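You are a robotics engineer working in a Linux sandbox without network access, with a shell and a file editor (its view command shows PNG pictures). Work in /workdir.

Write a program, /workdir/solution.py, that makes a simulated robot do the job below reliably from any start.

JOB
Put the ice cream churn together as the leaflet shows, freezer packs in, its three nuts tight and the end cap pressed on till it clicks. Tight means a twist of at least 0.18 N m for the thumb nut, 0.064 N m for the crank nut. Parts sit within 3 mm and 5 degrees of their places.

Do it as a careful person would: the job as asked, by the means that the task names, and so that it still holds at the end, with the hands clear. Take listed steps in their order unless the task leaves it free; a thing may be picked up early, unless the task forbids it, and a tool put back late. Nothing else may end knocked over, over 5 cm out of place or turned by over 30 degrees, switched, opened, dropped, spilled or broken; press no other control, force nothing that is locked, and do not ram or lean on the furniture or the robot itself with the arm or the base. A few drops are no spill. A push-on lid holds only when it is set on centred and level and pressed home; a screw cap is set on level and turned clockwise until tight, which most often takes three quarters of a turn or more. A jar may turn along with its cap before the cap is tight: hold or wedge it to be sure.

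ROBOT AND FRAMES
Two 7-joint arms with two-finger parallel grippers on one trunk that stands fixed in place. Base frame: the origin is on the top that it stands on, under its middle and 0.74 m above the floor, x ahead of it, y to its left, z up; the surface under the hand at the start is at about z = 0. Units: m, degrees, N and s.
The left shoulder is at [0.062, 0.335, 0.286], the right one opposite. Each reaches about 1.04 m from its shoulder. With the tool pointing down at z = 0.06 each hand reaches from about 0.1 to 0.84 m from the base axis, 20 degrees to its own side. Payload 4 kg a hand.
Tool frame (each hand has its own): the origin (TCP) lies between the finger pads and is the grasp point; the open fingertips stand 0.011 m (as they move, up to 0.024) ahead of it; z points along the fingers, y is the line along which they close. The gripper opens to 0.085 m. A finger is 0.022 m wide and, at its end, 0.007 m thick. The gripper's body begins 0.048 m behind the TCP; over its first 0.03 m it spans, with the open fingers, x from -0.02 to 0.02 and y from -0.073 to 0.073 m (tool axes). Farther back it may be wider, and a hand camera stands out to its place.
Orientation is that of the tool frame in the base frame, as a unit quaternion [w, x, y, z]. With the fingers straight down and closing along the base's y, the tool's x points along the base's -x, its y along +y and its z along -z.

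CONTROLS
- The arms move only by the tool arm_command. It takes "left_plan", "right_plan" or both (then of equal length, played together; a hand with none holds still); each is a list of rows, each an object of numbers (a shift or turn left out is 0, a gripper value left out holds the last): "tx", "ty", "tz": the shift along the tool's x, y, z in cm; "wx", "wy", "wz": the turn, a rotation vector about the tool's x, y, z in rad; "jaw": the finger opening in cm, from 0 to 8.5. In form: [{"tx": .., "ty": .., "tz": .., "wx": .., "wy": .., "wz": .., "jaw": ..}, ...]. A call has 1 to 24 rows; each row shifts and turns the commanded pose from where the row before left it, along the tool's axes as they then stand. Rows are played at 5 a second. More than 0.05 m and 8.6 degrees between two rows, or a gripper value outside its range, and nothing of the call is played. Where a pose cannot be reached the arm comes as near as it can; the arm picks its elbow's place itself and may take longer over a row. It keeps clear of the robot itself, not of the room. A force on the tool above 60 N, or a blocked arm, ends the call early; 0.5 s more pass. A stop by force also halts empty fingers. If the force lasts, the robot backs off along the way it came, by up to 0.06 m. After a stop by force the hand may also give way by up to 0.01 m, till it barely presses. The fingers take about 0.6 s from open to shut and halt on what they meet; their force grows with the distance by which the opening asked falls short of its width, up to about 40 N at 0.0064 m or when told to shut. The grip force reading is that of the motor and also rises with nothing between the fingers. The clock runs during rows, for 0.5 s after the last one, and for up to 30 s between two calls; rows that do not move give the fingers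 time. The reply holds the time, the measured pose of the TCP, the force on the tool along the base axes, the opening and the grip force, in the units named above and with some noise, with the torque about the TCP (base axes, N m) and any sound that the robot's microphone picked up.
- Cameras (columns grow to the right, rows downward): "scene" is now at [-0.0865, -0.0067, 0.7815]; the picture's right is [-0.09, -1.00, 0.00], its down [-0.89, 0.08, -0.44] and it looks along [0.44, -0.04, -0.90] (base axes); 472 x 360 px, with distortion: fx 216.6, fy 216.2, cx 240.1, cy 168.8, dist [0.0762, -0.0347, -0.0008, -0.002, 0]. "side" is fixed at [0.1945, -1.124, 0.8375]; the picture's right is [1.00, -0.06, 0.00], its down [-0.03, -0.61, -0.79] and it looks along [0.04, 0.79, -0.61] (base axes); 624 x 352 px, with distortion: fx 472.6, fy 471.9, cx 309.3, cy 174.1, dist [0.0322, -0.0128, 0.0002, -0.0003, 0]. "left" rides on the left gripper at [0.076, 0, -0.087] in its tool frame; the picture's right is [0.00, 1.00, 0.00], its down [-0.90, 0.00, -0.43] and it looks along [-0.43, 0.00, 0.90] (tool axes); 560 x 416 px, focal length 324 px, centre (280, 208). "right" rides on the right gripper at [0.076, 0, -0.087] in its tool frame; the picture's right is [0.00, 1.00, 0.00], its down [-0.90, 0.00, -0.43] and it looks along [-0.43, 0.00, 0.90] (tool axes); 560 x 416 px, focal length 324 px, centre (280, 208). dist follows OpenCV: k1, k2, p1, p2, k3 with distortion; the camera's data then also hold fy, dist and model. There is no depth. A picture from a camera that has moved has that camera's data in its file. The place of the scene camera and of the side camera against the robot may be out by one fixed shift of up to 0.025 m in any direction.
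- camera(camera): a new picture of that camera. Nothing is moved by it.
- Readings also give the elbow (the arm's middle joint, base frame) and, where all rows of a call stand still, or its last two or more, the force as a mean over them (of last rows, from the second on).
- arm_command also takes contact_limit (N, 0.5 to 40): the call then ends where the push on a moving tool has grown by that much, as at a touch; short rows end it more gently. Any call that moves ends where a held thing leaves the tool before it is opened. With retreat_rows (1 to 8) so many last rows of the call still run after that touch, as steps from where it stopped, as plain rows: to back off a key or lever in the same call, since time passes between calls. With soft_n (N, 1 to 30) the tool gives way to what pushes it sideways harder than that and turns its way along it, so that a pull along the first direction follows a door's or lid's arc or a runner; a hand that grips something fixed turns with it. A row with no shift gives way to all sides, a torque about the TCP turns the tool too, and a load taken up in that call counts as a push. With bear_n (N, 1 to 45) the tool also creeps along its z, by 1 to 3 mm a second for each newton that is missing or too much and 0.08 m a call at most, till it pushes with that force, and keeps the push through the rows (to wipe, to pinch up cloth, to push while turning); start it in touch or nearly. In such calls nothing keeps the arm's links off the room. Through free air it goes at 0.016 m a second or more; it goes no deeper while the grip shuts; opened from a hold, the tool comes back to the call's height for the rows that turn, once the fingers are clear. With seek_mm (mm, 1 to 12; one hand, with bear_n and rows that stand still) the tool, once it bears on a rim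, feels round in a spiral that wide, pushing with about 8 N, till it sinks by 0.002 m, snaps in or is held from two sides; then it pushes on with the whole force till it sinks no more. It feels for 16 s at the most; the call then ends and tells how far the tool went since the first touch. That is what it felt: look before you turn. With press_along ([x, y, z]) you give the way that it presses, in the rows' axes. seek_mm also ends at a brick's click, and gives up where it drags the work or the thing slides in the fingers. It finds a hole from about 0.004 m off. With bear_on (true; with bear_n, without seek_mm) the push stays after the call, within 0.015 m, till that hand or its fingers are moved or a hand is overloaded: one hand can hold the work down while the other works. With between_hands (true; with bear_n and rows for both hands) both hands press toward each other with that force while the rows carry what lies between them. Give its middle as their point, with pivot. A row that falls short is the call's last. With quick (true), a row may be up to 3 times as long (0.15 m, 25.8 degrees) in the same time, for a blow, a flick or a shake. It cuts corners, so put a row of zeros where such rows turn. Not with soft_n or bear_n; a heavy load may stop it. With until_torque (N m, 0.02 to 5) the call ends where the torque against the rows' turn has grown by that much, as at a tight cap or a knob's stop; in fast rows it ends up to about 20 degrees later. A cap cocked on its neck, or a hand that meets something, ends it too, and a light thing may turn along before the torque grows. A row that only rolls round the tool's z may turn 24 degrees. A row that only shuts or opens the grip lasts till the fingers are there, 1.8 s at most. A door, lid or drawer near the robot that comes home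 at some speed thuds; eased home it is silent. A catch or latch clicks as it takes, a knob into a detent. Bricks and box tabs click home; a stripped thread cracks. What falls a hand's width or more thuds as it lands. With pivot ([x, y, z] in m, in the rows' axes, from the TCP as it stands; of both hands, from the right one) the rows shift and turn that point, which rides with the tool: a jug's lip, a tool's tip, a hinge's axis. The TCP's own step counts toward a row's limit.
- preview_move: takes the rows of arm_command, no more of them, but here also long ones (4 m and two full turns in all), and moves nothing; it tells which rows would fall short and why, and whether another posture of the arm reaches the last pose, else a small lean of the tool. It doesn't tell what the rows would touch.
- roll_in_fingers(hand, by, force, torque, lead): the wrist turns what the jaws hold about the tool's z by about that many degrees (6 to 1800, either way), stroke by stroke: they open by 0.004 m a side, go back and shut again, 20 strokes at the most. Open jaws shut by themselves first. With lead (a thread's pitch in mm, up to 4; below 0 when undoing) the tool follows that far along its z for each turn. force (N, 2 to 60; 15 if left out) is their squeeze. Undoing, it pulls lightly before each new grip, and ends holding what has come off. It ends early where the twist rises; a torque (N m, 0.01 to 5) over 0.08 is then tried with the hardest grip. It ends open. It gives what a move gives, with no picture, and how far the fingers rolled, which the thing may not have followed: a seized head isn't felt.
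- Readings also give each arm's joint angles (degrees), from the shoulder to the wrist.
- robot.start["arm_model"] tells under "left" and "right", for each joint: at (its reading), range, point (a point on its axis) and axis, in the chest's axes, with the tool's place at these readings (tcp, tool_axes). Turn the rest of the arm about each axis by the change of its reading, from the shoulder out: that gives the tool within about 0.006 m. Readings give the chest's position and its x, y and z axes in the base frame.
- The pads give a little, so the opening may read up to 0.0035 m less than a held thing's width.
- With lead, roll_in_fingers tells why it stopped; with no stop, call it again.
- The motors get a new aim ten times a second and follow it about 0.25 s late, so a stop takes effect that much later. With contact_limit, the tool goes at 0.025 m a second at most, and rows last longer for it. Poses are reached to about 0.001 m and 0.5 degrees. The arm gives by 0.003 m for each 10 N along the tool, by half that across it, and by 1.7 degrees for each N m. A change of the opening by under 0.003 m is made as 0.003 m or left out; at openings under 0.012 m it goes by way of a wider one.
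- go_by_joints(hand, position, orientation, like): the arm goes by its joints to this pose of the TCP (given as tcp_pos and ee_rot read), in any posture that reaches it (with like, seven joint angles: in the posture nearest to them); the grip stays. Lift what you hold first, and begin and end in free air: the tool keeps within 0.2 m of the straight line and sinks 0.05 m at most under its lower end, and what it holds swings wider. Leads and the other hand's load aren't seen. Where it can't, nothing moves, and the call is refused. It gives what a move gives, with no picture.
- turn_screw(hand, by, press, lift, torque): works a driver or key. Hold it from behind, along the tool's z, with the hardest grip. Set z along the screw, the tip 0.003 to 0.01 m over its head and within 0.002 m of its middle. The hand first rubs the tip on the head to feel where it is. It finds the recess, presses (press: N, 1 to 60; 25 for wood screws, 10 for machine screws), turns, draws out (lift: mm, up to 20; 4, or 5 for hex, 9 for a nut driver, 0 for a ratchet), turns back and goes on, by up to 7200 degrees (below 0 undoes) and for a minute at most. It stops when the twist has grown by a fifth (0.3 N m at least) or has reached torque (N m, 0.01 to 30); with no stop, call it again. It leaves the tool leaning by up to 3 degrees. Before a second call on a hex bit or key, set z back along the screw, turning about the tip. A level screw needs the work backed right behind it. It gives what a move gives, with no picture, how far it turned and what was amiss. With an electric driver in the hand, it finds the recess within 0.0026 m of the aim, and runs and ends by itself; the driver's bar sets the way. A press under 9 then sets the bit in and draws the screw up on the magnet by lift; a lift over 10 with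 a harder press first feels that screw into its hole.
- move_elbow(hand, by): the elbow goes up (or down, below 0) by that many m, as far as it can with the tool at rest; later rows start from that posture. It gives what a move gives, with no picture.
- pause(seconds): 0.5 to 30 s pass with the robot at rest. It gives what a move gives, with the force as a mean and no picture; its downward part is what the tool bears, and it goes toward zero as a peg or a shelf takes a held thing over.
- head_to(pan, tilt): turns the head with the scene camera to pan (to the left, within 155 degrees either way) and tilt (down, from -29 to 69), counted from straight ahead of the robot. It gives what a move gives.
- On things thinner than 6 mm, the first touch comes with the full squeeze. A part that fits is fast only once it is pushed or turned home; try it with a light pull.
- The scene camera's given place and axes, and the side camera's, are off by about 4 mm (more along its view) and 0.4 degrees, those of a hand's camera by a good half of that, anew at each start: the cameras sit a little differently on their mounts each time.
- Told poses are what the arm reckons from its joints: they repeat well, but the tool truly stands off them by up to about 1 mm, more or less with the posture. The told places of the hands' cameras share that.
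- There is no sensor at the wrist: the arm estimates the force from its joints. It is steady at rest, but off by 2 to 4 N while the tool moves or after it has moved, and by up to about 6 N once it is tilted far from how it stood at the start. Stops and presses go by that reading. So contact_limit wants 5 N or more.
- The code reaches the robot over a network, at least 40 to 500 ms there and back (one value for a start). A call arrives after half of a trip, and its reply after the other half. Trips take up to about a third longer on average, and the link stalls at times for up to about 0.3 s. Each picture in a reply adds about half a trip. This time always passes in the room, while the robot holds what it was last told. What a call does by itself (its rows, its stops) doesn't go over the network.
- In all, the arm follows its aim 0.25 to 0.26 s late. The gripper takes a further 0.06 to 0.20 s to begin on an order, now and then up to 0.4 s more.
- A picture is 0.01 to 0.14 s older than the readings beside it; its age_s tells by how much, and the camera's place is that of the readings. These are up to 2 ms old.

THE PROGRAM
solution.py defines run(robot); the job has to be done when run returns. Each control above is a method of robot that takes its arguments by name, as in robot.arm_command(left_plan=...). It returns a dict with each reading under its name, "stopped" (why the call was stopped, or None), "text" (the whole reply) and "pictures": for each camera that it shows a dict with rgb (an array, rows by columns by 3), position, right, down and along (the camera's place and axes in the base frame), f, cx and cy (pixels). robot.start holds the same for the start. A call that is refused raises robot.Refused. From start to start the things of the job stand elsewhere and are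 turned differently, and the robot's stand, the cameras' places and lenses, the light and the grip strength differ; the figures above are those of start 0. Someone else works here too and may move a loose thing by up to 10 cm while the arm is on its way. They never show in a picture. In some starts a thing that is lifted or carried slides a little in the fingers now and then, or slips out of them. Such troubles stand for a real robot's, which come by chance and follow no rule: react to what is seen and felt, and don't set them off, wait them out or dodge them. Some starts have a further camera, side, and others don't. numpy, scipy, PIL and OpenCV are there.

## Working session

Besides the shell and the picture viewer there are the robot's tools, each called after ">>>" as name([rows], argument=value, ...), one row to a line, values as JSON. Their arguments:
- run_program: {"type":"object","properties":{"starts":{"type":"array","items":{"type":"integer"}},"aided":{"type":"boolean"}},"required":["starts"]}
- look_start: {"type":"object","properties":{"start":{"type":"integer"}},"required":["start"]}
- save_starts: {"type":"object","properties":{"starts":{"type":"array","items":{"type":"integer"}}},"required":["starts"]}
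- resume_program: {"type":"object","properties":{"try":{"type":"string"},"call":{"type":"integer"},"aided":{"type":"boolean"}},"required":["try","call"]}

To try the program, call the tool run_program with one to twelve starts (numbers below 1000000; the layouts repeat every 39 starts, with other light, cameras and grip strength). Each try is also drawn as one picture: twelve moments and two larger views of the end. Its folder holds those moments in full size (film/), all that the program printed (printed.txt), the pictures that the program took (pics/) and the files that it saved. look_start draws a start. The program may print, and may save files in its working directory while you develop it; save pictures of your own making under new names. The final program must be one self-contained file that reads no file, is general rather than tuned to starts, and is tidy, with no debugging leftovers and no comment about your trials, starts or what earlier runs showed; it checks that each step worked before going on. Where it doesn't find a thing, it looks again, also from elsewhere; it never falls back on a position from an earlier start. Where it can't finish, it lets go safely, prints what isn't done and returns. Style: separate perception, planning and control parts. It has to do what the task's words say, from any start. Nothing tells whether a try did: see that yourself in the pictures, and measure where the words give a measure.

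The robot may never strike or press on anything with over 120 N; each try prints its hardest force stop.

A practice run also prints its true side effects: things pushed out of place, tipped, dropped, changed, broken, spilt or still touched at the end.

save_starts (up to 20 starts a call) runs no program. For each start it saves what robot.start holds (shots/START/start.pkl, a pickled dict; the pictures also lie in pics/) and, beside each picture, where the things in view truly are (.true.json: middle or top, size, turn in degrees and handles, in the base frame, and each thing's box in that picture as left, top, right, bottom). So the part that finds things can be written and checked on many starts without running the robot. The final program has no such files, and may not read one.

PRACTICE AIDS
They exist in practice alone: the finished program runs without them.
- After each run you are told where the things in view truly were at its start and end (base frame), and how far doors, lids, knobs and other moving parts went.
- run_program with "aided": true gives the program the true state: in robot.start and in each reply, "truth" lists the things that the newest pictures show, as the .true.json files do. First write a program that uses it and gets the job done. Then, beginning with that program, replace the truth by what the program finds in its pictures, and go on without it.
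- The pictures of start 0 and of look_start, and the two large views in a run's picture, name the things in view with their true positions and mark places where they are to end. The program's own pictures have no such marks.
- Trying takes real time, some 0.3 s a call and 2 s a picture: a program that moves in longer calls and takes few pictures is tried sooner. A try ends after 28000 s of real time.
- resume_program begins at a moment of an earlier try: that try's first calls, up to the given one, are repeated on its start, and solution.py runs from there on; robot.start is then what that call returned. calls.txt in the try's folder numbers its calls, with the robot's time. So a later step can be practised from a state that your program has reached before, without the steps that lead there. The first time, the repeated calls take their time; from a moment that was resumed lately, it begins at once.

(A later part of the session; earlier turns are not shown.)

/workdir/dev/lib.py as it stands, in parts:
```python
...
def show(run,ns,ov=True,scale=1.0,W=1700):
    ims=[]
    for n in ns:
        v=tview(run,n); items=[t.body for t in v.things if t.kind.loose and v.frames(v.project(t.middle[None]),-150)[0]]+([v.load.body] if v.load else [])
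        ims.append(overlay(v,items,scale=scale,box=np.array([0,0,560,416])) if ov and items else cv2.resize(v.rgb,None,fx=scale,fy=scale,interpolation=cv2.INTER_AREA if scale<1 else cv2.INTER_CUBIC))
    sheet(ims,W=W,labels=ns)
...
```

```bash
cd /workdir; cat src/45_scene.py src/70_arm.py
```

```text
class Scene:
    """What is known to be on the table."""

    MIDDLE, HALF = np.array([0.32, 0.0, 0.0]), np.array([0.42, 0.9])
    SURE, LIKELY = 0.5, 0.42

    def __init__(self):
        self.things, self.clutter, self.ghosts = [], [], []
        self.grid = Grid(self.MIDDLE, self.HALF, 3 * MM)
        self.table = np.ones(self.grid.size, np.uint8)

    def all_of(self, *kinds):
        return [thing for thing in self.things if thing.kind in kinds]

    @property
    def wall(self):
        """How far ahead the wall is, before which the leaflet stands."""
        return min((leaflet.middle[0] + 0.09 for leaflet in self.all_of(LEAFLET)), default=0.7)

    def floor(self, points):
        """Height of the table or of a board under points."""
        heights = np.zeros(points.shape[:-1])
        for board in self.all_of(*BOARDS):
            local = apply(inverse(board.pose), points)[..., :2]
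            heights[(abs(local) < board.kind.shape.high[:2]).all(-1)] = BOARD * MM
        return heights

    def is_level(self, point, radius):
        """Whether no edge of a board runs within radius of a point."""
        ring = np.array([heading_vector(angle) for angle in range(0, 360, 30)])
        return np.ptp(self.floor(point + radius * ring)) == 0

    def on_table(self, point, radius):
        """Whether the table goes on for radius all round a point."""
        ring = point + radius * np.array([heading_vector(angle) for angle in range(0, 360, 45)])
        cells = ((ring - self.grid.corner)[:, 1::-1] / self.grid.cell).astype(int)
        inside = (cells >= 0).all() and (cells < self.grid.size).all()
        return inside and self.table[tuple(cells.T)].all()

    def evidence(self, colour, views):
        """Evidence of a colour beside the known things; a board hides only other boards."""
        hulls = [hull for thing in self.things
                 for hull in hulls_of(*thing.body)[thing.kind in BOARDS and colour != "plywood":]]
        return Evidence(colour, views, hulls + self.clutter, self.grid, self.table)

    def outline_table(self, views):
        """Find how far the table goes and where cloth lies on it."""
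        wood = (self.evidence("wood", views).share(self.grid) > 0.6).astype(np.uint8)
        wood = cv2.morphologyEx(wood, cv2.MORPH_OPEN, np.ones((9, 9), np.uint8))
        hull = fill_hulls(self.grid.size, [np.argwhere(wood)[:, ::-1]])
        self.table = cv2.erode(hull, np.ones((5, 5), np.uint8))
        cloth = (self.evidence("teal", views).share(self.grid) > 0.45).astype(np.uint8)
        cloth = cv2.dilate(cv2.erode(cloth, np.ones((9, 9), np.uint8)), np.ones((13, 13), np.uint8))
        for outline in cv2.findContours(cloth, cv2.RETR_EXTERNAL, cv2.CHAIN_APPROX_SIMPLE)[0]:
            foot = np.array([self.grid.point(row, column) for column, row in outline[:, 0]])
            self.clutter.append(np.r_[foot, 0.8 * foot + 0.2 * foot.mean(0) + 0.04 * UP])

    def spots(self, kind, evidence, near, reach):
        """Likely places of a kind: where its colour shows from all sides at its height."""
        patch, cell = kind.patch, self.grid.cell
        size = np.clip(np.sort(np.ptp(patch.hulls[0], axis=0))[1], 0.015, 0.2) / cell
        allowed, apart = self.table, int(size + patch.radius / cell / 2)
        if near is not None:
            centre = ((near - self.grid.corner)[:2] / cell).astype(int).tolist()
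            allowed = allowed & cv2.circle(0 * allowed, centre, int(reach / cell), 1, -1)
        found = []
        for height in {round(apply(set_on(kind.shape, rest, 0.004), patch.middle)[2] / 0.015)
                       for rest in kind.rests}:
            grid = Grid(self.MIDDLE + 0.015 * height * UP, self.HALF, cell)
            share = evidence.share(grid) ** 2
            blobs = cv2.GaussianBlur(share, (0, 0), size / 4)
            blobs = (blobs - 0.7 * kind.loose * cv2.blur(share, (int(3 * size),) * 2)) * allowed
            for _ in range(5):
                row, column = np.unravel_index(blobs.argmax(), blobs.shape)
                found.append((blobs[row, column], grid.point(row, column)))
                cv2.circle(blobs, (int(column), int(row)), apart, 0, -1)
        found.sort(key=lambda spot: -spot[0])
        spots = []
        for value, point in found:
            if value > max(0.2 * found[0][0], 0.02) and all(
                    np.linalg.norm(point - other) > 0.02 for other in spots):
                spots.append(point)
        return spots[:6]

    def settle(self, shape, pose):
        """The pose in which a shape comes to rest if it only tips and sinks."""
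        centre = apply(pose, shape.centre)
        points = apply(pose, np.r_[shape.corners, shape.surface]) - centre
        points = points[points[:, 2] < points[:, 2].min() + 0.022]
        points = points[::len(points) // 900 + 1]
        axes = np.array([heading_vector(angle) for angle in range(0, 360, 15)] + [np.zeros(3)])
        tip, step = np.eye(3), np.radians(2)
        for _ in range(40):
            tips = Rotation.from_rotvec(axes * step).as_matrix() @ tip
            moved = points @ tips.transpose(0, 2, 1)
            heights = (self.floor(centre + moved) - moved[..., 2]).max(1)
            if heights.min() < heights[-1] - 1e-6:
                tip = tips[heights.argmin()]
            elif (step := step / 2) < 0.002:
                break
        pose = make_pose(tip, np.r_[centre[:2], heights.min()]) @ shift(*-centre) @ pose
        return levelled(pose) if tilt_of(pose) < 2 else pose

    def resting(self, kind, pose):
        """Distinct poses near a given one in which a thing can rest."""
        if not kind.loose or kind is TUB:
            return [set_on(kind.shape, levelled(pose), 0)]
        poses = [set_on(kind.shape, levelled(pose), perch * MM) for perch in kind.perches
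                 if tilt_of(pose) < 20]
        level = self.is_level(apply(pose, kind.shape.middle), kind.shape.radius + 0.004)
        for x, y in [(0, 0)] + [(3, 3), (-3, 3), (3, -3), (-3, -3)] * (not level):
            rest = self.settle(kind.shape, shift(x * MM, y * MM) @ pose)
            rest = shift(-x * MM, -y * MM) @ rest
            if all(abs(rest - other)[2] @ [10, 10, 0, 400] > 1 for other in poses):
                poses.append(rest)
        return poses

    def judge(self, kind, pose, evidence, views, spread):
        """Fit a thing to the views and give it a score for its colour and its edges."""
        blockers = [thing.body for thing in self.things
                    if thing.kind.loose and gap(thing.pose, pose) < 0.25]
        fit = fit_shape(kind.shape, pose, views, spread, blockers)
        mirrors = kind is SHAFT and tilt_of(pose) < 60
        match = max(evidence.match(kind.patch, fit.pose, views), mirrors * fit.support)
        doubt = 0.02 * tilt_of(fit.pose) / 90 + wrong_end(kind, fit.pose, views)
        return Thing(kind, fit.pose, np.sqrt(match * fit.support) - doubt)

    def refine(self, kind, pose, evidence, views):
        """The thing that fits the views best near a pose; resting poses are preferred."""
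        slack = np.clip(kind.shape.radius / 15, 3 * MM, 8 * MM)
        lean = np.clip(0.3 / kind.shape.radius, 2, 10)
        spin = min(lean, 8) if kind.turns or tilt_of(pose) > 10 else 0.01
        free = self.judge(kind, pose, evidence, views, freedom(slack, slack, lean, spin))
        low = lowest(kind.shape, free.pose)
        propped = low > (-3 * MM if tilt_of(free.pose) > 4 else self.floor(free.middle) + 4 * MM)
        options = [free] if propped and kind.loose and kind is not TUB and len(views) > 1 else []
        starts = [free.pose, pose] if tilt_of(pose) < 1 and tilt_of(free.pose) > 5 else [free.pose]
        for rest in [rest for start in starts for rest in self.resting(kind, start)]:
            loose = 0.01 if tilt_of(rest) < 1 else 1
            spread = freedom(slack, loose * 0.7 * MM, loose * 2, spin)
            options.append(self.judge(kind, rest, evidence, views, spread))
            options[-1].score += 0.03
        return max(options, key=lambda option: option.score)

    def guesses(self, kind, evidence, near, reach):
        """Rough poses for a kind, each with the views that show it best."""
        guesses, spots = [], self.spots(kind, evidence, near, reach)
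        if kind is TUB:
            poses = [shift(*(a + b)[:2] / 2) @ turn("z", bearing(a - b))
                     for a, b in itertools.combinations(spots, 2)
                     if abs(np.linalg.norm(a - b) - gap(*STUDS) * MM) < 0.03]
            return [(pose, evidence.best_views(apply(pose, kind.shape.coarse), 3))
                    for pose in poses]
        for spot in spots:
            level = self.floor(spot) * kind.loose
            poses = guess_poses(kind, evidence, spot, level)
            if poses and not kind.loose:
                poses = guess_poses(kind, evidence, apply(poses[0], kind.patch.middle), level)
            kept = []
            for pose in poses:
                alike = sum(np.allclose(pose[2, :3], other[2, :3]) for other in kept)
                if alike < 2 and not (kind is SHAFT and tilt_of(pose) < 20):
                    kept.append(pose)
            for pose in kept[:7]:
                if views := evidence.best_views(apply(pose, kind.patch.surface[::20]), 3):
                    match = evidence.match(kind.patch, pose, views) - 0.04 * tilt_of(pose) / 90
                    guesses.append((match, pose, views))
        guesses.sort(key=lambda guess: -guess[0])
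        return [guess[1:] for guess in guesses[:6] if guess[0] > max(0.6 * guesses[0][0], 0.15)]

    def shaft_in(self, tub, evidence):
        """The best sighting of a shaft that has fallen into a tub and leans on a rim."""
        views = sorted(evidence.views, key=lambda view: angle_between(
            view.camera[:3, 2], tub.middle - view.eye))[:3]
        spread = freedom(4 * MM, 3 * MM, 3, 3)
        options = sorted((self.judge(SHAFT, tub.pose @ pose, evidence, views, spread)
                          for pose in leaning_poses()), key=lambda option: -option.score)
        best = max((self.judge(SHAFT, option.pose, evidence, views, spread)
                    for option in options[:5]), key=lambda option: option.score)
        return replace(best, score=best.score - 0.06)

    def find(self, kind, views, near=None, reach=0.13):
        """The best sighting of a thing of a kind that is not among the known ones, or None."""
        evidence = self.evidence(kind.colour, views)
        guesses = self.guesses(kind, evidence, near, reach)
        for board in self.all_of(PACK_BOARD) * (kind is SHAFT):
            pose = raised(board.pose @ metres(STAND), kind.perches[0] * MM)
            guesses.append((pose, evidence.best_views(apply(pose, kind.shape.surface[::20]), 3)))
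        sightings = [self.refine(kind, pose, evidence, seen) for pose, seen in guesses if seen]
        if kind is SHAFT and all(thing.score < 0.6 for thing in sightings):
            sightings += [self.shaft_in(tub, evidence) for tub in self.all_of(TUB)]
        for thing, ghost in itertools.product(sightings, self.ghosts):
            thing.score -= 0.1 * (ghost.kind is kind and gap(ghost.pose, thing.pose) < 0.015)
        return max(sightings, key=lambda thing: thing.score, default=None)

    def stock(self, views):
        """Add all that the views show and that is not known yet; doubtful things go last."""
        for least in (0.55, self.LIKELY):
            for kind in SEARCH_ORDER:
                for _ in range(kind.count - len(self.all_of(kind))):
                    thing = self.find(kind, views)
                    small = kind.shape.radius < 0.05
                    if not thing or thing.score < (least if small else self.LIKELY):
                        break
                    self.things.append(thing)
        for board, bridge in itertools.product(self.all_of(BRIDGE_BOARD), self.all_of(BRIDGE)):
            if apply(inverse(board.pose), bridge.middle)[1] < 0:
                board.pose = board.pose @ turn("z", 180)

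    def tumbled(self, thing, evidence, views):
        """A compact thing in the attitude that fits the views best at its place."""
        kind, level = thing.kind, self.floor(thing.middle)
        poses = [set_on(kind.shape, centred(kind.shape, attitude, thing.middle), level)
                 for attitude in attitudes(kind)]
        spread = freedom(2.5 * MM, 1 * MM, 4, 8)
        options = sorted((self.judge(kind, pose, evidence, views, spread) for pose in poses),
                         key=lambda option: -option.score)
        best = max((self.refine(kind, option.pose, evidence, views) for option in options[:3]),
                   key=lambda option: option.score)
        return best if best.score > thing.score + 0.02 else thing

    def update(self, thing, views, reach=0.13):
        """Look for a known thing at its pose, then round it; returns whether it was seen."""
        self.things.remove(thing)
        evidence = self.evidence(thing.kind.colour, views)
        seen = self.refine(thing.kind, thing.pose, evidence, views)
        if seen.score < 0.62 or gap(seen.pose, thing.pose) > 4 * MM:
            other = self.find(thing.kind, views, thing.middle, reach)
            seen = other if other and other.score > seen.score else seen
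        if thing.kind.compact:
            seen = self.tumbled(seen, evidence, views)
        self.things.append(thing)
        expected = np.linalg.norm(seen.middle - thing.middle) < 4 * MM
        if seen.score < (self.LIKELY if expected else self.SURE):
            return False
        thing.pose, thing.score = seen.pose, seen.score
        return True


def fit_in_hand(kind, hold, pose, view, blockers):
    """Fit a gripped part, which can have slid and swung between the pads."""
    axes = view.tool[:3, :3]
    pivot = apply(pose, kind.shape.middle if kind.compact else np.array(hold.point) * MM)
    free_spin = kind.turns and (len(hold.azimuths) > 4 or kind is BRIDGE)
    angles = np.radians([0.5, 0.8 if kind is CRANK else 3, 2 if free_spin else 0.2])

    def fit(swung, wider):
        start = shift(*pivot) @ nudge(np.r_[0, 0, 0, np.radians(swung) * axes[:, 1]])
        start = start @ shift(*-pivot) @ pose
        lever = apply(start, kind.shape.middle) - pivot
        spins = np.c_[axes[:, :2], start[:3, 2]] * angles
        spread = np.block([[axes * [2 * MM, 0.3 * MM, 2 * MM], np.cross(spins.T, lever).T],
                           [np.zeros((3, 3)), spins]])
        found = fit_shape(kind.shape, start, [view], wider * spread, blockers)
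        return replace(found, support=found.support - wrong_end(kind, found.pose, [view]))

    best = fit(0, 1)
    others = [fit(0, 3)]
    if kind.compact:
        others += [fit(swung, 2) for swung in range(20, 360, 20)]
    elif max(best.support, others[0].support) < 0.58:
        others += [fit(swung, 2) for swung in (12, -12, 24, -24, 36, -36, 48, -48)]
    other = max(others, key=lambda other: other.support)
    return other if other.support > best.support + 0.06 else best


# ======================================================================================
# Control: moves of one arm
# ======================================================================================

class Trouble(Exception):
    """A step did not go as planned."""


class Refusal(Trouble):
    """The robot did not take a move on."""


class Failure(Exception):
    """A step went wrong in a way that another try would not mend."""


def poses_between(start, target, pace):
    """Even steps from one pose to another."""
    angle = np.degrees(np.linalg.norm(step_of(inverse(start) @ target)[3:]))
    count = int(max(gap(start, target) / pace, angle / 8)) + 1
    return [blend(start, target, (index + 1) / count) for index in range(count)]


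def row_of(start, target):
    step = step_of(inverse(start) @ target) * [100, 100, 100, 1, 1, 1]
    return dict(zip(("tx", "ty", "tz", "wx", "wy", "wz"), step.tolist()))


@dataclass
class Load:
    """A thing in a hand, with its pose in the tool frame."""

    thing: Thing
    hold: Hold
    in_hand: np.ndarray


class Arm:
    """An arm with its hand and its camera."""

    GIVE = 0.3 * MM

    def __init__(self, robot, side):
        self.robot, self.side, self.readings = robot, side, robot.start
        self.sign = 1 if side == "left" else -1
        self.kinematics = Kinematics(robot.start["arm_model"][side], robot.start["chest position"])
        self.camera = HandCamera(robot.start["pictures"][side], self.pose, self.opening)
        self.parking = shift(0.24, 0.66 * self.sign, 0.38) @ pointing(62 * self.sign)
        self.parking_joints = self.kinematics.solve(self.parking)
        self.load, self.lost, self.heard_click = None, None, False

    @property
    def pose(self):
        w, x, y, z = self.readings[self.side + "_ee_rot"]
        return make_pose(Rotation.from_quat([x, y, z, w]).as_matrix(),
                         self.readings[self.side + "_tcp_pos"])

    @property
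    def joints(self):
        return np.array(self.readings[self.side + "_joint angles"])

    @property
    def opening(self):
        return self.readings[self.side + "_width"]

    @property
    def burden(self):
        return self.load and (self.load.thing.kind, self.load.in_hand)

    @property
    def part(self):
        """The pose of the part in the hand."""
        return self.pose @ self.load.in_hand

    def hulls(self, joints=None):
        return self.kinematics.hulls(self.joints if joints is None else joints, self.opening)

    def look(self):
        reply = self.robot.camera(camera=self.side)
        self.listen(reply)
        return self.camera.view(reply["pictures"][self.side], self.opening)

    def listen(self, reply):
        self.heard_click |= any(sound in reply.get("text", "") for sound in ("snap", "click"))

    def call(self, control, **arguments):
        """Use a control of the robot and keep its readings; returns why it stopped, or None."""
        try:
            self.readings = control(**arguments)
        except self.robot.Refused as refusal:
            raise Refusal(f"the {self.side} arm refused a move: {refusal}") from refusal
        self.listen(self.readings)
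        stopped = self.readings["stopped"]
        if self.load and ("left the tool" in (stopped or "")
                          or self.opening < (self.load.hold.width - 3.2) * MM):
            self.load.thing.pose = self.part
            self.lost, self.load = self.load.thing, None
            raise Trouble(f"the {self.lost.kind.name} slipped out of the fingers")
        return stopped

    def play(self, rows, **options):
        """Play rows of any number; returns why they were stopped, or None."""
        for first in range(0, len(rows), 24):
            plan = {self.side + "_plan": rows[first:first + 24]}
            if stopped := self.call(self.robot.arm_command, **plan, **options):
                return stopped
        return None

    def _line(self, target, pace):
        """Rows for a straight move that eases into its end."""
        poses = [self.pose, *poses_between(self.pose, target, pace)]
        if gap(*poses[-2:]) > 0.012:
            poses[-1:] = [blend(*poses[-2:], share) for share in (0.6, 0.9, 1)]
        return [row_of(a, b) for a, b in zip(poses, poses[1:])]

    def glide(self, target, jaw=None):
        """Move on a straight line through free air."""
        rows = self._line(target, 0.03)
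        if jaw is not None:
            rows[0]["jaw"] = jaw * 100
        if stopped := self.play(rows):
            raise Trouble(f"the {self.side} arm was stopped: {stopped}")

    def feel(self, target, pace=0.005):
        """Move gently toward a pose; returns whether something was touched."""
        return bool(self.play(self._line(target, pace), contact_limit=7))

    def set_jaw(self, opening):
        self.play([{"jaw": float(np.clip(opening * 100, 0, 8.5))}])

    def follow(self, path):
        """Lead the tool through poses, as far as the preview allows; returns why it stopped."""
        poses = [self.pose]
        for pose in path:
            poses += poses_between(poses[-1], pose, 0.03)
        rows = [row_of(a, b) for a, b in zip(poses, poses[1:])]
        for first in range(0, len(rows), 24):
            piece = rows[first:first + 24]
            if "fall short" in self.robot.preview_move(**{self.side + "_plan": piece})["text"]:
                raise Refusal(f"the {self.side} arm cannot follow its way")
            if stopped := self.play(piece):
                return stopped
        return None

    def swing_to(self, joints):
        """Move by the joints to a posture, or else lead the tool along the same curve."""
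        path = [self.kinematics.forward(step)[2] for step in joint_path(self.joints, joints)[1:]]
        x, y, z, w = Rotation.from_matrix(path[-1][:3, :3]).as_quat().tolist()
        try:
            stopped = self.call(self.robot.go_by_joints, hand=self.side, like=joints.tolist(),
                                position=path[-1][:3, 3].tolist(), orientation=[w, x, y, z])
        except Refusal:
            stopped = self.follow(path)
        if stopped or gap(self.pose, path[-1]) > 0.02:
            raise Trouble(f"the {self.side} arm was stopped: {stopped or 'it fell short'}")

    def press(self, force, rows=None, **options):
        """Push straight down with a force, and take most of it off again."""
        down = (-self.pose[2, :3]).tolist()
        self.play(rows or [{"tz": 0}] * 10, bear_n=force, press_along=down, **options)
        self.play(self._line(raised(self.pose, 0.8 * self.GIVE * force), 0.003))

    def rock(self, force):
        """Push the part in the hand down while leaning it a little to all sides."""
        rows = [{axis: sign * 0.025} for axis in ("wy", "wx", "wy")
                for sign in (1, 1, -1, -1, -1, -1, 1, 1)]
        self.press(force, rows, pivot=self.load.in_hand[:3, 3].tolist())

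    def twist_on(self):
        """Turn the nut in the hand back and then half a turn on, under a light push."""
        step = -0.14 * self.load.in_hand[:3, 2]
        rows = [dict(zip(("wx", "wy", "wz"), (sign * step).tolist()))
                for sign in [-1] * 11 + [1] * 22]
        self.press(5, rows, pivot=self.load.in_hand[:3, 3].tolist())

    def roll(self, degrees, torque):
        """Turn a nut between the fingers; returns the degrees and whether it got that tight."""
        stopped = self.call(self.robot.roll_in_fingers, hand=self.side, by=degrees, force=15,
                            torque=torque, lead=float(np.sign(degrees) * THREAD / MM))
        rolled = np.copysign(self.readings.get("fingers rolled", degrees), degrees)
        return rolled, "torque asked for" in (stopped or "")
```

```bash
cd /workdir; sed -n 28,56p src/80_job.py; cat dev/trace.py | head -120; cat dev/g1.py; cat dev/ed.py
```

```text
class Job(Worker):
    """The assembly of the churn."""

    def __init__(self, robot):
        super().__init__(robot)
        self.churn = []

    def built(self, kind):
        return next(thing for thing in self.churn if thing.kind is kind)

    def loose(self, kind):
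        return [thing for thing in self.scene.all_of(kind) if thing not in self.churn]

    def prepared(self, seat):
        """A seat bound to its carrier, with the arms and the turns that can serve it."""
        seat = replace(seat, parent=self.built(seat.carrier))
        if seat.kind is SHAFT:
            costs = self.planner.crank_costs(seat.pose @ metres(HUB), seat.yaws)
            seat.yaws = tuple(min(costs, key=costs.get) + yaw for yaw in SQUARE)
        if seat.kind is CRANK:
            costs = self.planner.crank_costs(seat.pose, seat.yaws)
            seat.yaws = tuple(yaw for yaw in costs if costs[yaw] <= min(costs.values()) + 3)
        if seat.kind is CRANK_NUT:
            holds = [self.planner.steadying(arm, seat.parent.pose) for arm in self.arms]
            best = cheapest(holds)
            seat.arms = tuple(arm for arm, hold in zip(self.arms, holds)
                              if hold and hold.cost < best.cost + 4)
        seat.arms = self.planner.finishers(seat)
        if not seat.arms:


# ---- development tracing
import pickle, os, time, traceback, resource, re
np.set_printoptions(precision=2, suppress=True, linewidth=200)
LOG = open('log.txt', 'w'); CALLS = [0]; NV = [0]; T0 = time.time(); SIM = [0]; START = [None]; EVENTS = []
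def fmt(a):
    if isinstance(a, (float, np.floating)): return f'{a:.3g}'
    if isinstance(a, np.ndarray): return '[' + ' '.join(f'{x:.1f}' for x in a.ravel()) + ']'
    if isinstance(a, (tuple, list)): return '(' + ' '.join(map(fmt, a)) + ')'
    return str(a)
def note(*a): print(*map(fmt, a), file=LOG, flush=True)
def delta(a, b):
    """b against a: mm in the base frame and degrees"""
    return fmt((b[:3, 3] - a[:3, 3]) / MM) + fmt(np.degrees(Rotation.from_matrix(b[:3, :3] @ a[:3, :3].T).as_rotvec()))
class Traced:
    def __init__(s, r): s._r = r; s.start = r.start; s.Refused = r.Refused
    def __getattr__(s, n):
        f = getattr(s._r, n)
        def g(**k):
            CALLS[0] += 1
            try: r = f(**k)
            except s.Refused as e: note('  REFUSED', n, e); raise
            SIM[0] = r.get('time', SIM[0])
            extra = [l for l in r.get('text', '').split('\n') if l and not l.startswith(('stops so far', 'hardest press', 'left_', 'right_', 'time', 'chest', 'head', 'left joints', 'right joints'))]
            side = k.get('hand') or ('left' if 'left_plan' in k else 'right')
            if n == 'preview_move': note('  preview', '|'.join(extra)[:200])
            elif n != 'camera' and (r.get('stopped') or extra) and not (n[0] == 'r' and len(extra) == 2 and k['by'] == 540):
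                txt = '|'.join(extra); st = r.get('stopped')
                if st and st in txt: st = ''
                note('  #', CALLS[0], n[:4], side[0], {a: b for a, b in k.items() if 'plan' not in a and a not in ('position', 'orientation', 'like', 'press_along', 'hand')}, 'F', np.array(r[side + '_wrist_force']), st or '', txt[:500])
            return r
        return g
def wrapm(cls, name):
    def deco(f):
        old = getattr(cls, name); setattr(cls, name, lambda self, *a, **k: f(old, self, *a, **k))
    return deco
@wrapm(Worker, 'look')
def _(old, self, arm):
    v = old(self, arm); NV[0] += 1
    pickle.dump(dict(v.__dict__, side=arm.side, things=[(t.kind.name, t.pose) for t in self.scene.things], call=CALLS[0],
                     load=arm.load and (arm.load.thing.kind.name, arm.load.in_hand, arm.load.hold.point)), open(f'v{NV[0]:03d}.pkl', 'wb'))
    return v
@wrapm(Scene, 'stock')
def _(old, self, views):
    old(self, views); note('stock', *[f'{t.kind.name}:{t.score:.2f}' + (f'/{tilt_of(t.pose):.0f}deg' if tilt_of(t.pose) > 2 else '') for t in self.things])
@wrapm(Scene, 'update')
def _(old, self, thing, views, *a):
    before = thing.pose; r = old(self, thing, views, *a); note('  update', f'v{NV[0]}', thing.kind.name, r, delta(before, thing.pose), 'tilt', tilt_of(thing.pose), 'score', thing.score); return r
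@wrapm(Planner, 'transfer')
def _(old, self, things, seat):
    t0 = time.process_time(); t = old(self, things, seat)
    note('  plan', *([t.pick.arm.side, t.thing.middle / MM, 'pitch', t.pick.pitch, 'hold', t.pick.hold and t.thing.kind.holds.index(t.pick.hold), 'cost', t.cost, 'final' if t.goals.final else f'to {fmt(t.goal[:3, 3] / MM)} tilt {tilt_of(t.goal):.0f}'] if t else ['NONE']), f'{time.process_time() - t0:.1f}s'); return t
@wrapm(Worker, 'grip')
def _(old, self, thing, pick):
    old(self, thing, pick); note('  grip', CALLS[0], 'w', pick.arm.opening / MM, delta(pick.tool, pick.arm.pose))
@wrapm(Worker, 'check_load')
def _(old, self, arm, view):
    before = arm.load.in_hand; f = old(self, arm, view); m = shift(*np.array(arm.load.hold.point) * MM)
    note('  inhand', f'v{NV[0]}', delta(before @ m, arm.load.in_hand @ m), 'sup', f.support, f.count); return f
@wrapm(Job, 'refit')
def _(old, self, arm, view, thing, spread, pose=None):
    f = old(self, arm, view, thing, spread, pose)
    if pose is None: note('    refit', f'v{NV[0]}', thing.kind.name, delta(thing.pose, f.pose), 'sup', f.support, f.count)
    return f
@wrapm(Job, 'measure')
def _(old, self, arm, seat, thing, lift):
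    f = old(self, arm, seat, thing, lift); note('  measure', f'v{NV[0]}', thing.kind.name, delta(seat.place(thing.pose), f.pose), 'sup', f.support, f.count); return f
@wrapm(Job, 'lower')
def _(old, self, arm, seat):
    r = old(self, arm, seat); note('  lower', bool(r), 'short', self.shortfall(arm, seat) / MM, delta(seat.nearest(arm.part), arm.part)); return r
@wrapm(Arm, 'roll')
def _(old, self, *a):
    before = self.pose; r = old(self, *a); note('  roll', r, 'fingers rolled' in self.readings, delta(before, self.pose), 'z', self.pose[2, 3] / MM, 't', SIM[0]); return r
@wrapm(Arm, 'swing_to')
def _(old, self, joints):
    try: old(self, joints)
    except Trouble: note('  swing', self.side, self.joints, joints); raise
@wrapm(Arm, 'press')
def _(old, self, force, *a, **k):
    before = self.pose; r = old(self, force, *a, **k); note("  press", force, self.heard_click, delta(before, self.pose), np.array(self.readings[self.side + "_wrist_force"])); return r
@wrapm(Worker, 'close_on')
def _(old, self, pick):
    try: old(self, pick)
    finally: note('  close', pick.arm.side, 'w', pick.arm.opening / MM)
@wrapm(Worker, 'search')
def _(old, self, kind, *a, **k):
    old(self, kind, *a, **k); t = self.scene.things[-1]; note('  found', f'v{NV[0]}', t.kind.name, t.middle / MM, 'tilt', tilt_of(t.pose), t.score); return t
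_init = Exception.__init__
def _trouble(self, *a):
    _init(self, *a); note('  TROUBLE', CALLS[0], f'v{NV[0]}', *a); EVENTS.append(str(a[0]))
Trouble.__init__ = Failure.__init__ = _trouble
@wrapm(Job, 'prepared')
def _(old, job, seat):
    note('== step', len(job.churn), seat.kind.name, 'call', CALLS[0], f't {SIM[0]:.0f} real {time.time() - T0:.0f} rss', resource.getrusage(0).ru_maxrss // 1024)
    st = dict(things=[(t.kind.name, t.pose, t.score) for t in job.scene.things], churn=[job.scene.things.index(t) for t in job.churn], clutter=job.scene.clutter, table=job.scene.table,
              arms=[dict(kin=a.kinematics.__dict__, cam=a.camera.__dict__, readings={k: v for k, v in a.readings.items() if k not in ('pictures',)}) for a in job.arms], call=CALLS[0], start=START[0])
    name = f'state{len(job.churn):02d}'
    while os.path.exists(name + '.pkl'): name += 'r'
    pickle.dump(st, open(name + '.pkl', 'wb'))
    return old(job, seat)
_job_init = Job.__init__
def _make(job, robot):
    if not (robot.start.get('time', 0) > 0 or 'arm_model' not in robot.start):
        START[0] = dict(robot.start, pictures={k: v for k, v in robot.start['pictures'].items() if k in ('left', 'right')}); return _job_init(job, robot)
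    st = pickle.load(open(open('/workdir/tmp/resume.txt').read().strip(), 'rb')); K = {k.name: k for k in SEARCH_ORDER}
    robot.start = START[0] = st['start']; _job_init(job, robot)
    job.scene.things += [Thing(K[n], p, s) for n, p, s in st['things']]; job.churn = [job.scene.things[i] for i in st['churn']]
    job.scene.clutter, job.scene.table = st['clutter'], st['table']
    for a, d in zip(job.arms, st['arms']): a.camera.__dict__.update(d['cam']); a.readings = d['readings']
    CALLS[0] = st['call']
Job.__init__ = _make
_run = run
def run(robot):
    try: _run(Traced(robot))
    except Exception as e:
        note(traceback.format_exc()); print('CRASH', repr(e))
    note('== end', CALLS[0], f't {SIM[0]:.0f} real {time.time() - T0:.0f} rss', resource.getrusage(0).ru_maxrss // 1024); print(len(EVENTS), 'troubles')
@wrapm(Job, 'assemble')
def _(old, self):
from lib import *
import types
K={k.name:k for k in SEARCH_ORDER}
def state(run,name):
    st=pickle.load(open(f'/workdir/runs/{run}/state{name}.pkl','rb'))
    job=Job(types.SimpleNamespace(start=st['start']))
    job.scene.things+=[Thing(K[n],p,s) for n,p,s in st['things']]; job.churn=[job.scene.things[i] for i in st['churn']]
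    job.scene.clutter,job.scene.table=st['clutter'],st['table']
    for a,d in zip(job.arms,st['arms']): a.camera.__dict__.update(d['cam']); a.readings=d['readings']
    return job
def teleport(arm,tool,w=None):
    q=arm.kinematics.solve(tool); r=dict(arm.readings); x,y,z,ww=Rotation.from_matrix(tool[:3,:3]).as_quat()
    r[arm.side+'_ee_rot']=[ww,x,y,z]; r[arm.side+'_tcp_pos']=tool[:3,3]; r[arm.side+'_joint angles']=q
    if w is not None: r[arm.side+'_width']=w
    arm.readings=r
if __name__=='__main__':
  for run,nm in (('027_start117','13r'),('027_start145','12r')):
    job=state(run,nm); L,R=job.arms
    print(run,'L',L.joints,L.parking_joints,L.readings['left_elbow'],'\n R',R.joints,R.kinematics.solve(R.pose),R.pose[:3,3],R.readings['right_elbow'], R.kinematics.forward(R.joints)[:2])
    sp=job.planner.space(R,posture=L.joints); print(sp.hand_room(R.pose,R.opening),sp.arm_room(R.kinematics,R.joints))
def sub(f,a,b,n=1):
    import glob
    f,=glob.glob('/workdir/src/'+f+'*'); s=open(f).read(); assert s.count(a)>=1,(f,a); assert n==0 or s.count(a)==n,(f,a,s.count(a)); open(f,'w').write(s.replace(a,b))
def between(f,a,b,new):
    """replace from the start of a up to (not including) b"""
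    import glob
    f,=glob.glob('/workdir/src/'+f+'*'); s=open(f).read(); assert s.count(a)==1,(f,a,s.count(a)); i=s.index(a); j=s.index(b,i+1) if b else len(s); open(f,'w').write(s[:i]+new+s[j:])
```

```bash
cd /workdir; awk '/^== step 16/{p=1} p{print substr($0,1,220)}' runs/030_start124/log.txt | head -130
```

```text
== step 16 crank grip call 395 t 1092 real 1986 rss 248
  plan left [339.8 -349.5 11.6] pitch -60 hold 0 cost 7.38 final 0.3s
  update v74 crank grip True [1.0 -0.0 0.1][-1.1 2.7 1.1] tilt 91.3 score 0.718
  plan left [340.4 -349.5 11.2] pitch -60 hold 0 cost 7.44 final 0.3s
  close left w 24.1
  grip 403 w 24.1 [-0.1 0.3 0.7][-0.1 0.1 0.2]
  inhand v75 [-1.7 -0.0 0.2][0.1 -2.4 0.0] sup 0.698 132
    refit v75 tub [-1.6 -1.2 -0.0][-0.0 -0.0 0.1] sup 0.739 74
    refit v75 can [0.0 0.0 0.0][0.0 0.0 0.0] sup 0 0
    refit v75 shaft [1.7 1.9 0.0][-0.0 0.0 -1.4] sup 0.515 47
    refit v75 bridge [0.7 0.7 0.0][0.0 -0.0 -0.1] sup 0.892 20
    refit v75 crank [2.4 2.8 0.6][1.1 0.2 -3.8] sup 0.558 161
  lower True short -8.29 [-0.2 -0.1 -8.3][-0.3 0.1 0.0]
    refit v76 tub [-0.6 0.6 0.0][0.0 0.0 -0.6] sup 0.619 139
    refit v76 can [0.0 0.0 0.0][0.0 0.0 0.0] sup 0 0
    refit v76 shaft [2.3 0.4 0.0][0.0 0.0 -0.4] sup 0.546 61
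    refit v76 bridge [1.2 0.6 0.0][-0.0 -0.0 0.5] sup 0.738 243
    refit v76 crank [5.3 1.3 0.2][0.2 -0.2 -6.1] sup 0.249 374
  measure v76 crank grip [1.1 0.2 4.3][3.1 1.1 -0.0] sup 0.39 158
== step 17 crank nut call 416 t 1131 real 2049 rss 249
  plan left [224.5 -297.9 16.7] pitch 0 hold 0 cost 0.742 final 0.2s
  update v77 crank nut True [0.2 0.7 0.0][-0.0 0.0 0.0] tilt 0.000104 score 0.799
  plan left [224.7 -297.3 16.7] pitch 0 hold 0 cost 0.438 final 0.2s
  close left w 25.5
  grip 425 w 25.5 [0.9 -0.1 -0.1][0.1 -0.1 -0.2]
  inhand v78 [-0.6 -0.0 0.2][0.0 -0.4 0.0] sup 0.673 166
    refit v78 tub [2.4 0.5 -0.0][-0.0 0.0 0.8] sup 0.606 256
    refit v78 can [0.2 -2.0 0.0][-0.0 0.0 -0.0] sup 0.522 47
    refit v78 shaft [0.7 0.3 0.0][-0.0 0.0 0.6] sup 0.566 47
    refit v78 bridge [-1.5 -0.3 0.0][-0.0 0.0 -0.7] sup 0.676 236
    refit v78 crank [-2.6 -0.7 -0.3][-0.6 -0.0 3.5] sup 0.289 271
  # 435 arm_ l {'contact_limit': 7} F [0.1 0.6 2.2]  stopped in row 4 (left hand): the force on the tool changed by as much as was asked; the commanded pose now lies on the row's line, as far along as the tool got
  lower True short 6.07 [0.2 -0.1 6.1][-0.0 -0.1 0.0]
  inhand v79 [0.2 0.0 -0.2][0.1 -0.3 -0.0] sup 0.666 168
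  TROUBLE 445 v79 the right hand missed its grip
  close right w 37.7
  TROUBLE 453 v79 the right hand missed its grip
  close right w 38
  TROUBLE 461 v79 the right hand missed its grip
  close right w 38
  # 462 arm_ l {} F [-0.8 0.0 1.2]  stopped in row 4 (left hand): the held thing left the tool; the commanded pose is now the measured one
  TROUBLE 462 v79 the crank nut slipped out of the fingers
  TROUBLE 536 v111 the crank nut is nowhere to be seen
== step 17 crank nut call 536 t 1335 real 2499 rss 274
  TROUBLE 600 v139 the crank nut is nowhere to be seen
== step 17 crank nut call 600 t 1434 real 2593 rss 283
  TROUBLE 664 v167 the crank nut is nowhere to be seen
== step 17 crank nut call 664 t 1533 real 2683 rss 284
  TROUBLE 728 v195 the crank nut is nowhere to be seen
== step 17 crank nut call 728 t 1632 real 2774 rss 289
  TROUBLE 792 v223 the crank nut is nowhere to be seen
== step 17 crank nut call 792 t 1731 real 2866 rss 289
  TROUBLE 856 v251 the crank nut is nowhere to be seen
== end 858 t 1839 real 2964 rss 289
```

```bash
cd /workdir; awk '/^== step 14/{p=1} /^== step 16/{p=0} p{print substr($0,1,220)}' runs/030_start124/log.txt | head -130; cat dev/lib.py
```

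```text
== step 14 bushing call 351 t 1018 real 1863 rss 248
  plan left [224.6 -235.9 17.0] pitch 0 hold 0 cost 0.803 final 0.7s
  update v67 bushing True [0.0 0.4 0.0][0.0 -0.0 0.0] tilt 0.000229 score 0.859
  plan left [224.6 -235.5 17.0] pitch 0 hold 0 cost 0.499 final 0.7s
  close left w 27.3
  grip 358 w 27.3 [-0.2 -0.1 -0.1][0.4 0.0 0.0]
  inhand v68 [-0.3 0.0 -0.1][-0.0 -0.8 -0.0] sup 0.609 163
    refit v68 tub [-0.4 -0.2 -0.0][-0.0 -0.0 -0.5] sup 0.601 267
    refit v68 can [2.2 -0.1 0.0][-0.0 -0.0 -0.0] sup 0.626 68
    refit v68 shaft [0.4 -0.1 0.0][-0.0 0.0 0.7] sup 0.6 77
    refit v68 bridge [0.5 -1.9 0.0][-0.0 0.0 0.6] sup 0.718 282
  # 365 arm_ l {'contact_limit': 7} F [1.4 0.1 2.2]  stopped in row 6 (left hand): the force on the tool changed by as much as was asked; the commanded pose now lies on the row's line, as far along as the tool got
  lower False short 36.2 [0.2 -0.5 36.2][0.2 0.1 0.0]
  inhand v69 [0.1 0.0 -0.2][-0.0 -0.7 -0.0] sup 0.604 168
    refit v69 tub [0.2 0.3 -0.0][-0.0 -0.0 0.2] sup 0.618 268
    refit v69 can [0.3 -0.8 0.0][-0.0 -0.0 0.0] sup 0.588 78
    refit v69 shaft [0.0 -0.1 0.0][-0.0 -0.0 -1.2] sup 0.598 76
    refit v69 bridge [-0.0 0.1 0.0][-0.0 0.0 -0.2] sup 0.708 288
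  # 373 arm_ l {'contact_limit': 7} F [2.0 0.9 3.0]  stopped in row 7 (left hand): the force on the tool changed by as much as was asked; the commanded pose now lies on the row's line, as far along as the tool got
  lower True short 0.418 [0.1 -0.1 0.4][0.1 -0.0 0.0]
    refit v70 tub [0.2 -0.1 -0.0][-0.0 -0.0 -0.2] sup 0.578 260
    refit v70 can [-0.8 -0.2 0.0][-0.0 -0.0 0.0] sup 0.763 64
    refit v70 shaft [-0.3 -0.9 -0.0][0.0 -0.0 1.3] sup 0.613 87
    refit v70 bridge [-0.0 0.3 0.0][-0.0 0.0 -0.0] sup 0.689 354
  measure v70 bushing [0.2 -0.1 2.4][0.5 0.0 -0.0] sup 0.819 112
== step 15 crank call 376 t 1060 real 1930 rss 248
  plan left [480.8 -202.7 40.0] pitch 0 hold 0 cost 0.472 final 0.3s
  update v71 crank True [-0.1 1.3 -0.0][0.0 0.0 -0.1] tilt 0.000251 score 0.832
  plan left [480.7 -201.4 40.0] pitch 0 hold 0 cost 0.462 final 0.2s
  close left w 22
  grip 384 w 22 [-0.1 -0.2 0.2][0.0 -0.3 0.1]
  inhand v72 [-0.5 -0.2 -0.9][-0.1 0.8 -0.2] sup 0.624 373
    refit v72 tub [-0.5 0.1 -0.0][-0.0 -0.0 -0.4] sup 0.606 212
    refit v72 can [-0.0 -0.5 0.0][0.0 -0.0 -0.0] sup 0.734 56
    refit v72 shaft [0.0 0.0 0.0][0.0 0.0 0.0] sup 0 0
    refit v72 bridge [0.1 -0.2 0.0][-0.0 0.0 0.3] sup 0.694 260
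  # 392 arm_ l {'contact_limit': 7} F [0.7 -0.3 2.1]  stopped in row 7 (left hand): the force on the tool changed by as much as was asked; the commanded pose now lies on the row's line, as far along as the tool got
  lower True short 1.2 [0.3 -0.4 1.2][0.2 0.1 0.3]
    refit v73 tub [0.1 -0.2 -0.0][-0.0 -0.0 0.5] sup 0.601 256
    refit v73 can [-0.2 -0.2 0.0][-0.0 -0.0 0.0] sup 0.679 68
    refit v73 shaft [0.4 -1.3 -0.0][0.0 0.0 0.2] sup 0.698 65
    refit v73 bridge [-0.3 0.1 0.0][-0.0 0.0 -0.2] sup 0.662 266
    refit v73 crank [-0.3 -0.5 0.7][0.6 1.0 -0.1] sup 0.709 300
  measure v73 crank [-0.6 0.7 1.0][0.6 1.0 -0.3] sup 0.712 301
import glob,pickle,sys,time,json
import numpy as np, cv2
def loadsrc(g,upto='99'):
    for f in sorted(glob.glob('/workdir/src/*.py')):
        if f.split('/')[-1][:2]<=upto: exec(compile(open(f).read(),f,'exec'),g)
loadsrc(globals())
from PIL import Image
np.set_printoptions(precision=4,suppress=True,linewidth=170)
TOLD={'left':make_pose((turn('z',90)@turn('x',-25.46))[:3,:3],[0.0748,0.0012,-0.0870]),'right':make_pose((turn('z',90)@turn('x',-25.48))[:3,:3],[0.0767,0.00095,-0.0861])}
def rawview(d,h,width=0.0853,mount=None):
    R=np.array([d['right'],d['down'],d['along']]).T; u,s,vt=np.linalg.svd(R)
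    cam=make_pose(u@vt,d['position']); tool=cam@inverse(TOLD[h])
    v=View(np.ascontiguousarray(d['rgb']),cam if mount is None else tool@mount,d['f'],(d['cx']-0.5,d['cy']-0.5),tool,width); v.hand=h
    return v
def loadview(f,h=None,width=None,mounts=None):
    d=pickle.load(open(f,'rb')); h=h or d['hand']
    if width is None: width=d['width'] if 'width' in d else d['state'].get(h+'_width',0.0853)
    return rawview(d,h,width,mounts and mounts[h])
def overlay(view,items,scale=4,pad=12,box=None,grip=True,size=None):
    pts=[]
    for it in items:
        sh,pose=it[:2]
        c=Contours(sh,pose,view,(gripper_bodies(view) if grip else [])+[i[:2] for i in items if i is not it],2,3000); pts.append(c.pixels)
    allp=np.concatenate(pts)
    if box is None:
        if len(allp)==0: allp=np.array([[0,0],[559,415.]])
        box=np.r_[np.maximum(allp.min(0)-pad,0),np.minimum(allp.max(0)+pad,[560,416])].astype(int)
    im=view.rgb[box[1]:box[3],box[0]:box[2]]
    if size: scale=size/max(im.shape[:2])
    im=cv2.resize(im,None,fx=scale,fy=scale,interpolation=cv2.INTER_CUBIC)
    cols=[(0,255,0),(255,0,255),(0,255,255),(255,255,0)]
    for k,p in enumerate(pts):
        for u in p:
            q=((u-box[:2]+0.5)*scale-0.5).round().astype(int); cv2.rectangle(im,tuple(q),tuple(q+(scale>2)),cols[k%4],-1)
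    return im
def sheet(ims,out='/workdir/tmp/m.png',W=1800,labels=None):
    x=y=h=0; pos=[]
    for im in ims:
        if x+im.shape[1]>W and x: x=0;y+=h;h=0
        pos.append((x,y)); x+=im.shape[1]+2; h=max(h,im.shape[0]+2)
    S=np.zeros((y+h,max(p[0]+i.shape[1] for p,i in zip(pos,ims)),3),np.uint8)
    for k,((x,y),im) in enumerate(zip(pos,ims)):
        S[y:y+im.shape[0],x:x+im.shape[1]]=im
        if labels: cv2.putText(S,str(labels[k]),(x+2,y+12),0,0.42,(255,255,0),1,cv2.LINE_AA)
    Image.fromarray(S).save(out)
def pview(f):
    d=pickle.load(open(f,'rb')); v=View(d['rgb'],d['camera'],d['focal'],d['centre'],d['tool'],d['opening']); v.side=d.get('side'); return v
SURV={int(p.split('start')[1]):p for p in glob.glob('/workdir/runs/009_start*')+glob.glob('/workdir/runs/010_start*')}
def survey(s): return [pview(f) for f in sorted(glob.glob(SURV[s]+'/v??.pkl'))]
ALLT=pickle.load(open('/workdir/tmp/allt.pkl','rb'))
def tview(run,n):
    d=pickle.load(open(f'/workdir/runs/{run}/v{n:03d}.pkl','rb')); v=View(d['rgb'],d['camera'],d['focal'],d['centre'],d['tool'],d['opening'])
    K={k.name:k for k in SEARCH_ORDER}
    v.side,v.tint,v.robot=d['side'],d['tint'],d['robot']; v.things=[Thing(K[n],p) for n,p in d['things']]
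    v.load=d['load'] and Thing(K[d['load'][0]],v.tool@d['load'][1]); return v
def show(run,ns,ov=True,scale=1.0,W=1700):
    ims=[]
    for n in ns:
        v=tview(run,n); items=[t.body for t in v.things if t.kind.loose and v.frames(v.project(t.middle[None]),-150)[0]]+([v.load.body] if v.load else [])
        ims.append(overlay(v,items,scale=scale,box=np.array([0,0,560,416])) if ov and items else cv2.resize(v.rgb,None,fx=scale,fy=scale,interpolation=cv2.INTER_AREA if scale<1 else cv2.INTER_CUBIC))
    sheet(ims,W=W,labels=ns)
def zoom(run,n,name=None,size=400,pad=25,ov=True,pose=None):
    v=tview(run,n); c=[t for t in v.things if t.kind.name==name]
    t=min(c,key=lambda t:gap(t.pose,v.tool)) if c else v.load
    if pose is not None: t=Thing(t.kind,pose)
    p=v.project(apply(t.pose,t.kind.shape.corners)); box=np.r_[np.maximum(p.min(0)-pad,0),np.minimum(p.max(0)+pad,[560,416])].astype(int)
    if ov: return overlay(v,[t.body],box=box,size=size)
    im=v.rgb[box[1]:box[3],box[0]:box[2]]; s=size/max(im.shape[:2]); return cv2.resize(im,None,fx=s,fy=s,interpolation=cv2.INTER_CUBIC)
def sub(f,a,b,n=1):
    f='/workdir/src/'+f; s=open(f).read(); assert s.count(a)>=1,(f,a); assert n==0 or s.count(a)==n,(f,a,s.count(a)); open(f,'w').write(s.replace(a,b))
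def crop(run,n,p,r=0.04,size=300):
    v=tview(run,n) if isinstance(n,int) else n; p=np.array(p,float); u=v.project(p[None])[0]; h=r*v.focal/np.linalg.norm(v.camera[:3,3]-p)
    if not(0<u[0]<560 and 0<u[1]<416): return None
    s=size/(2*h); return cv2.warpAffine(v.rgb,np.array([[s,0,size/2-s*u[0]],[0,s,size/2-s*u[1]]]),(size,size),flags=cv2.INTER_CUBIC)
def crops(run,ns,p,r=0.04,size=300): return [(n,im) for n in ns if (im:=crop(run,n,p,r,size)) is not None]
def csheet(items,W=1500): sheet([i for _,i in items],labels=[n for n,_ in items],W=W)
```

```bash
cd /workdir/dev; export OMP_NUM_THREADS=1 OPENBLAS_NUM_THREADS=1; python -c "
from lib import *
show('030_start124',[73,75,76,78],scale=1.5)
"
```

```text
(no output)
```

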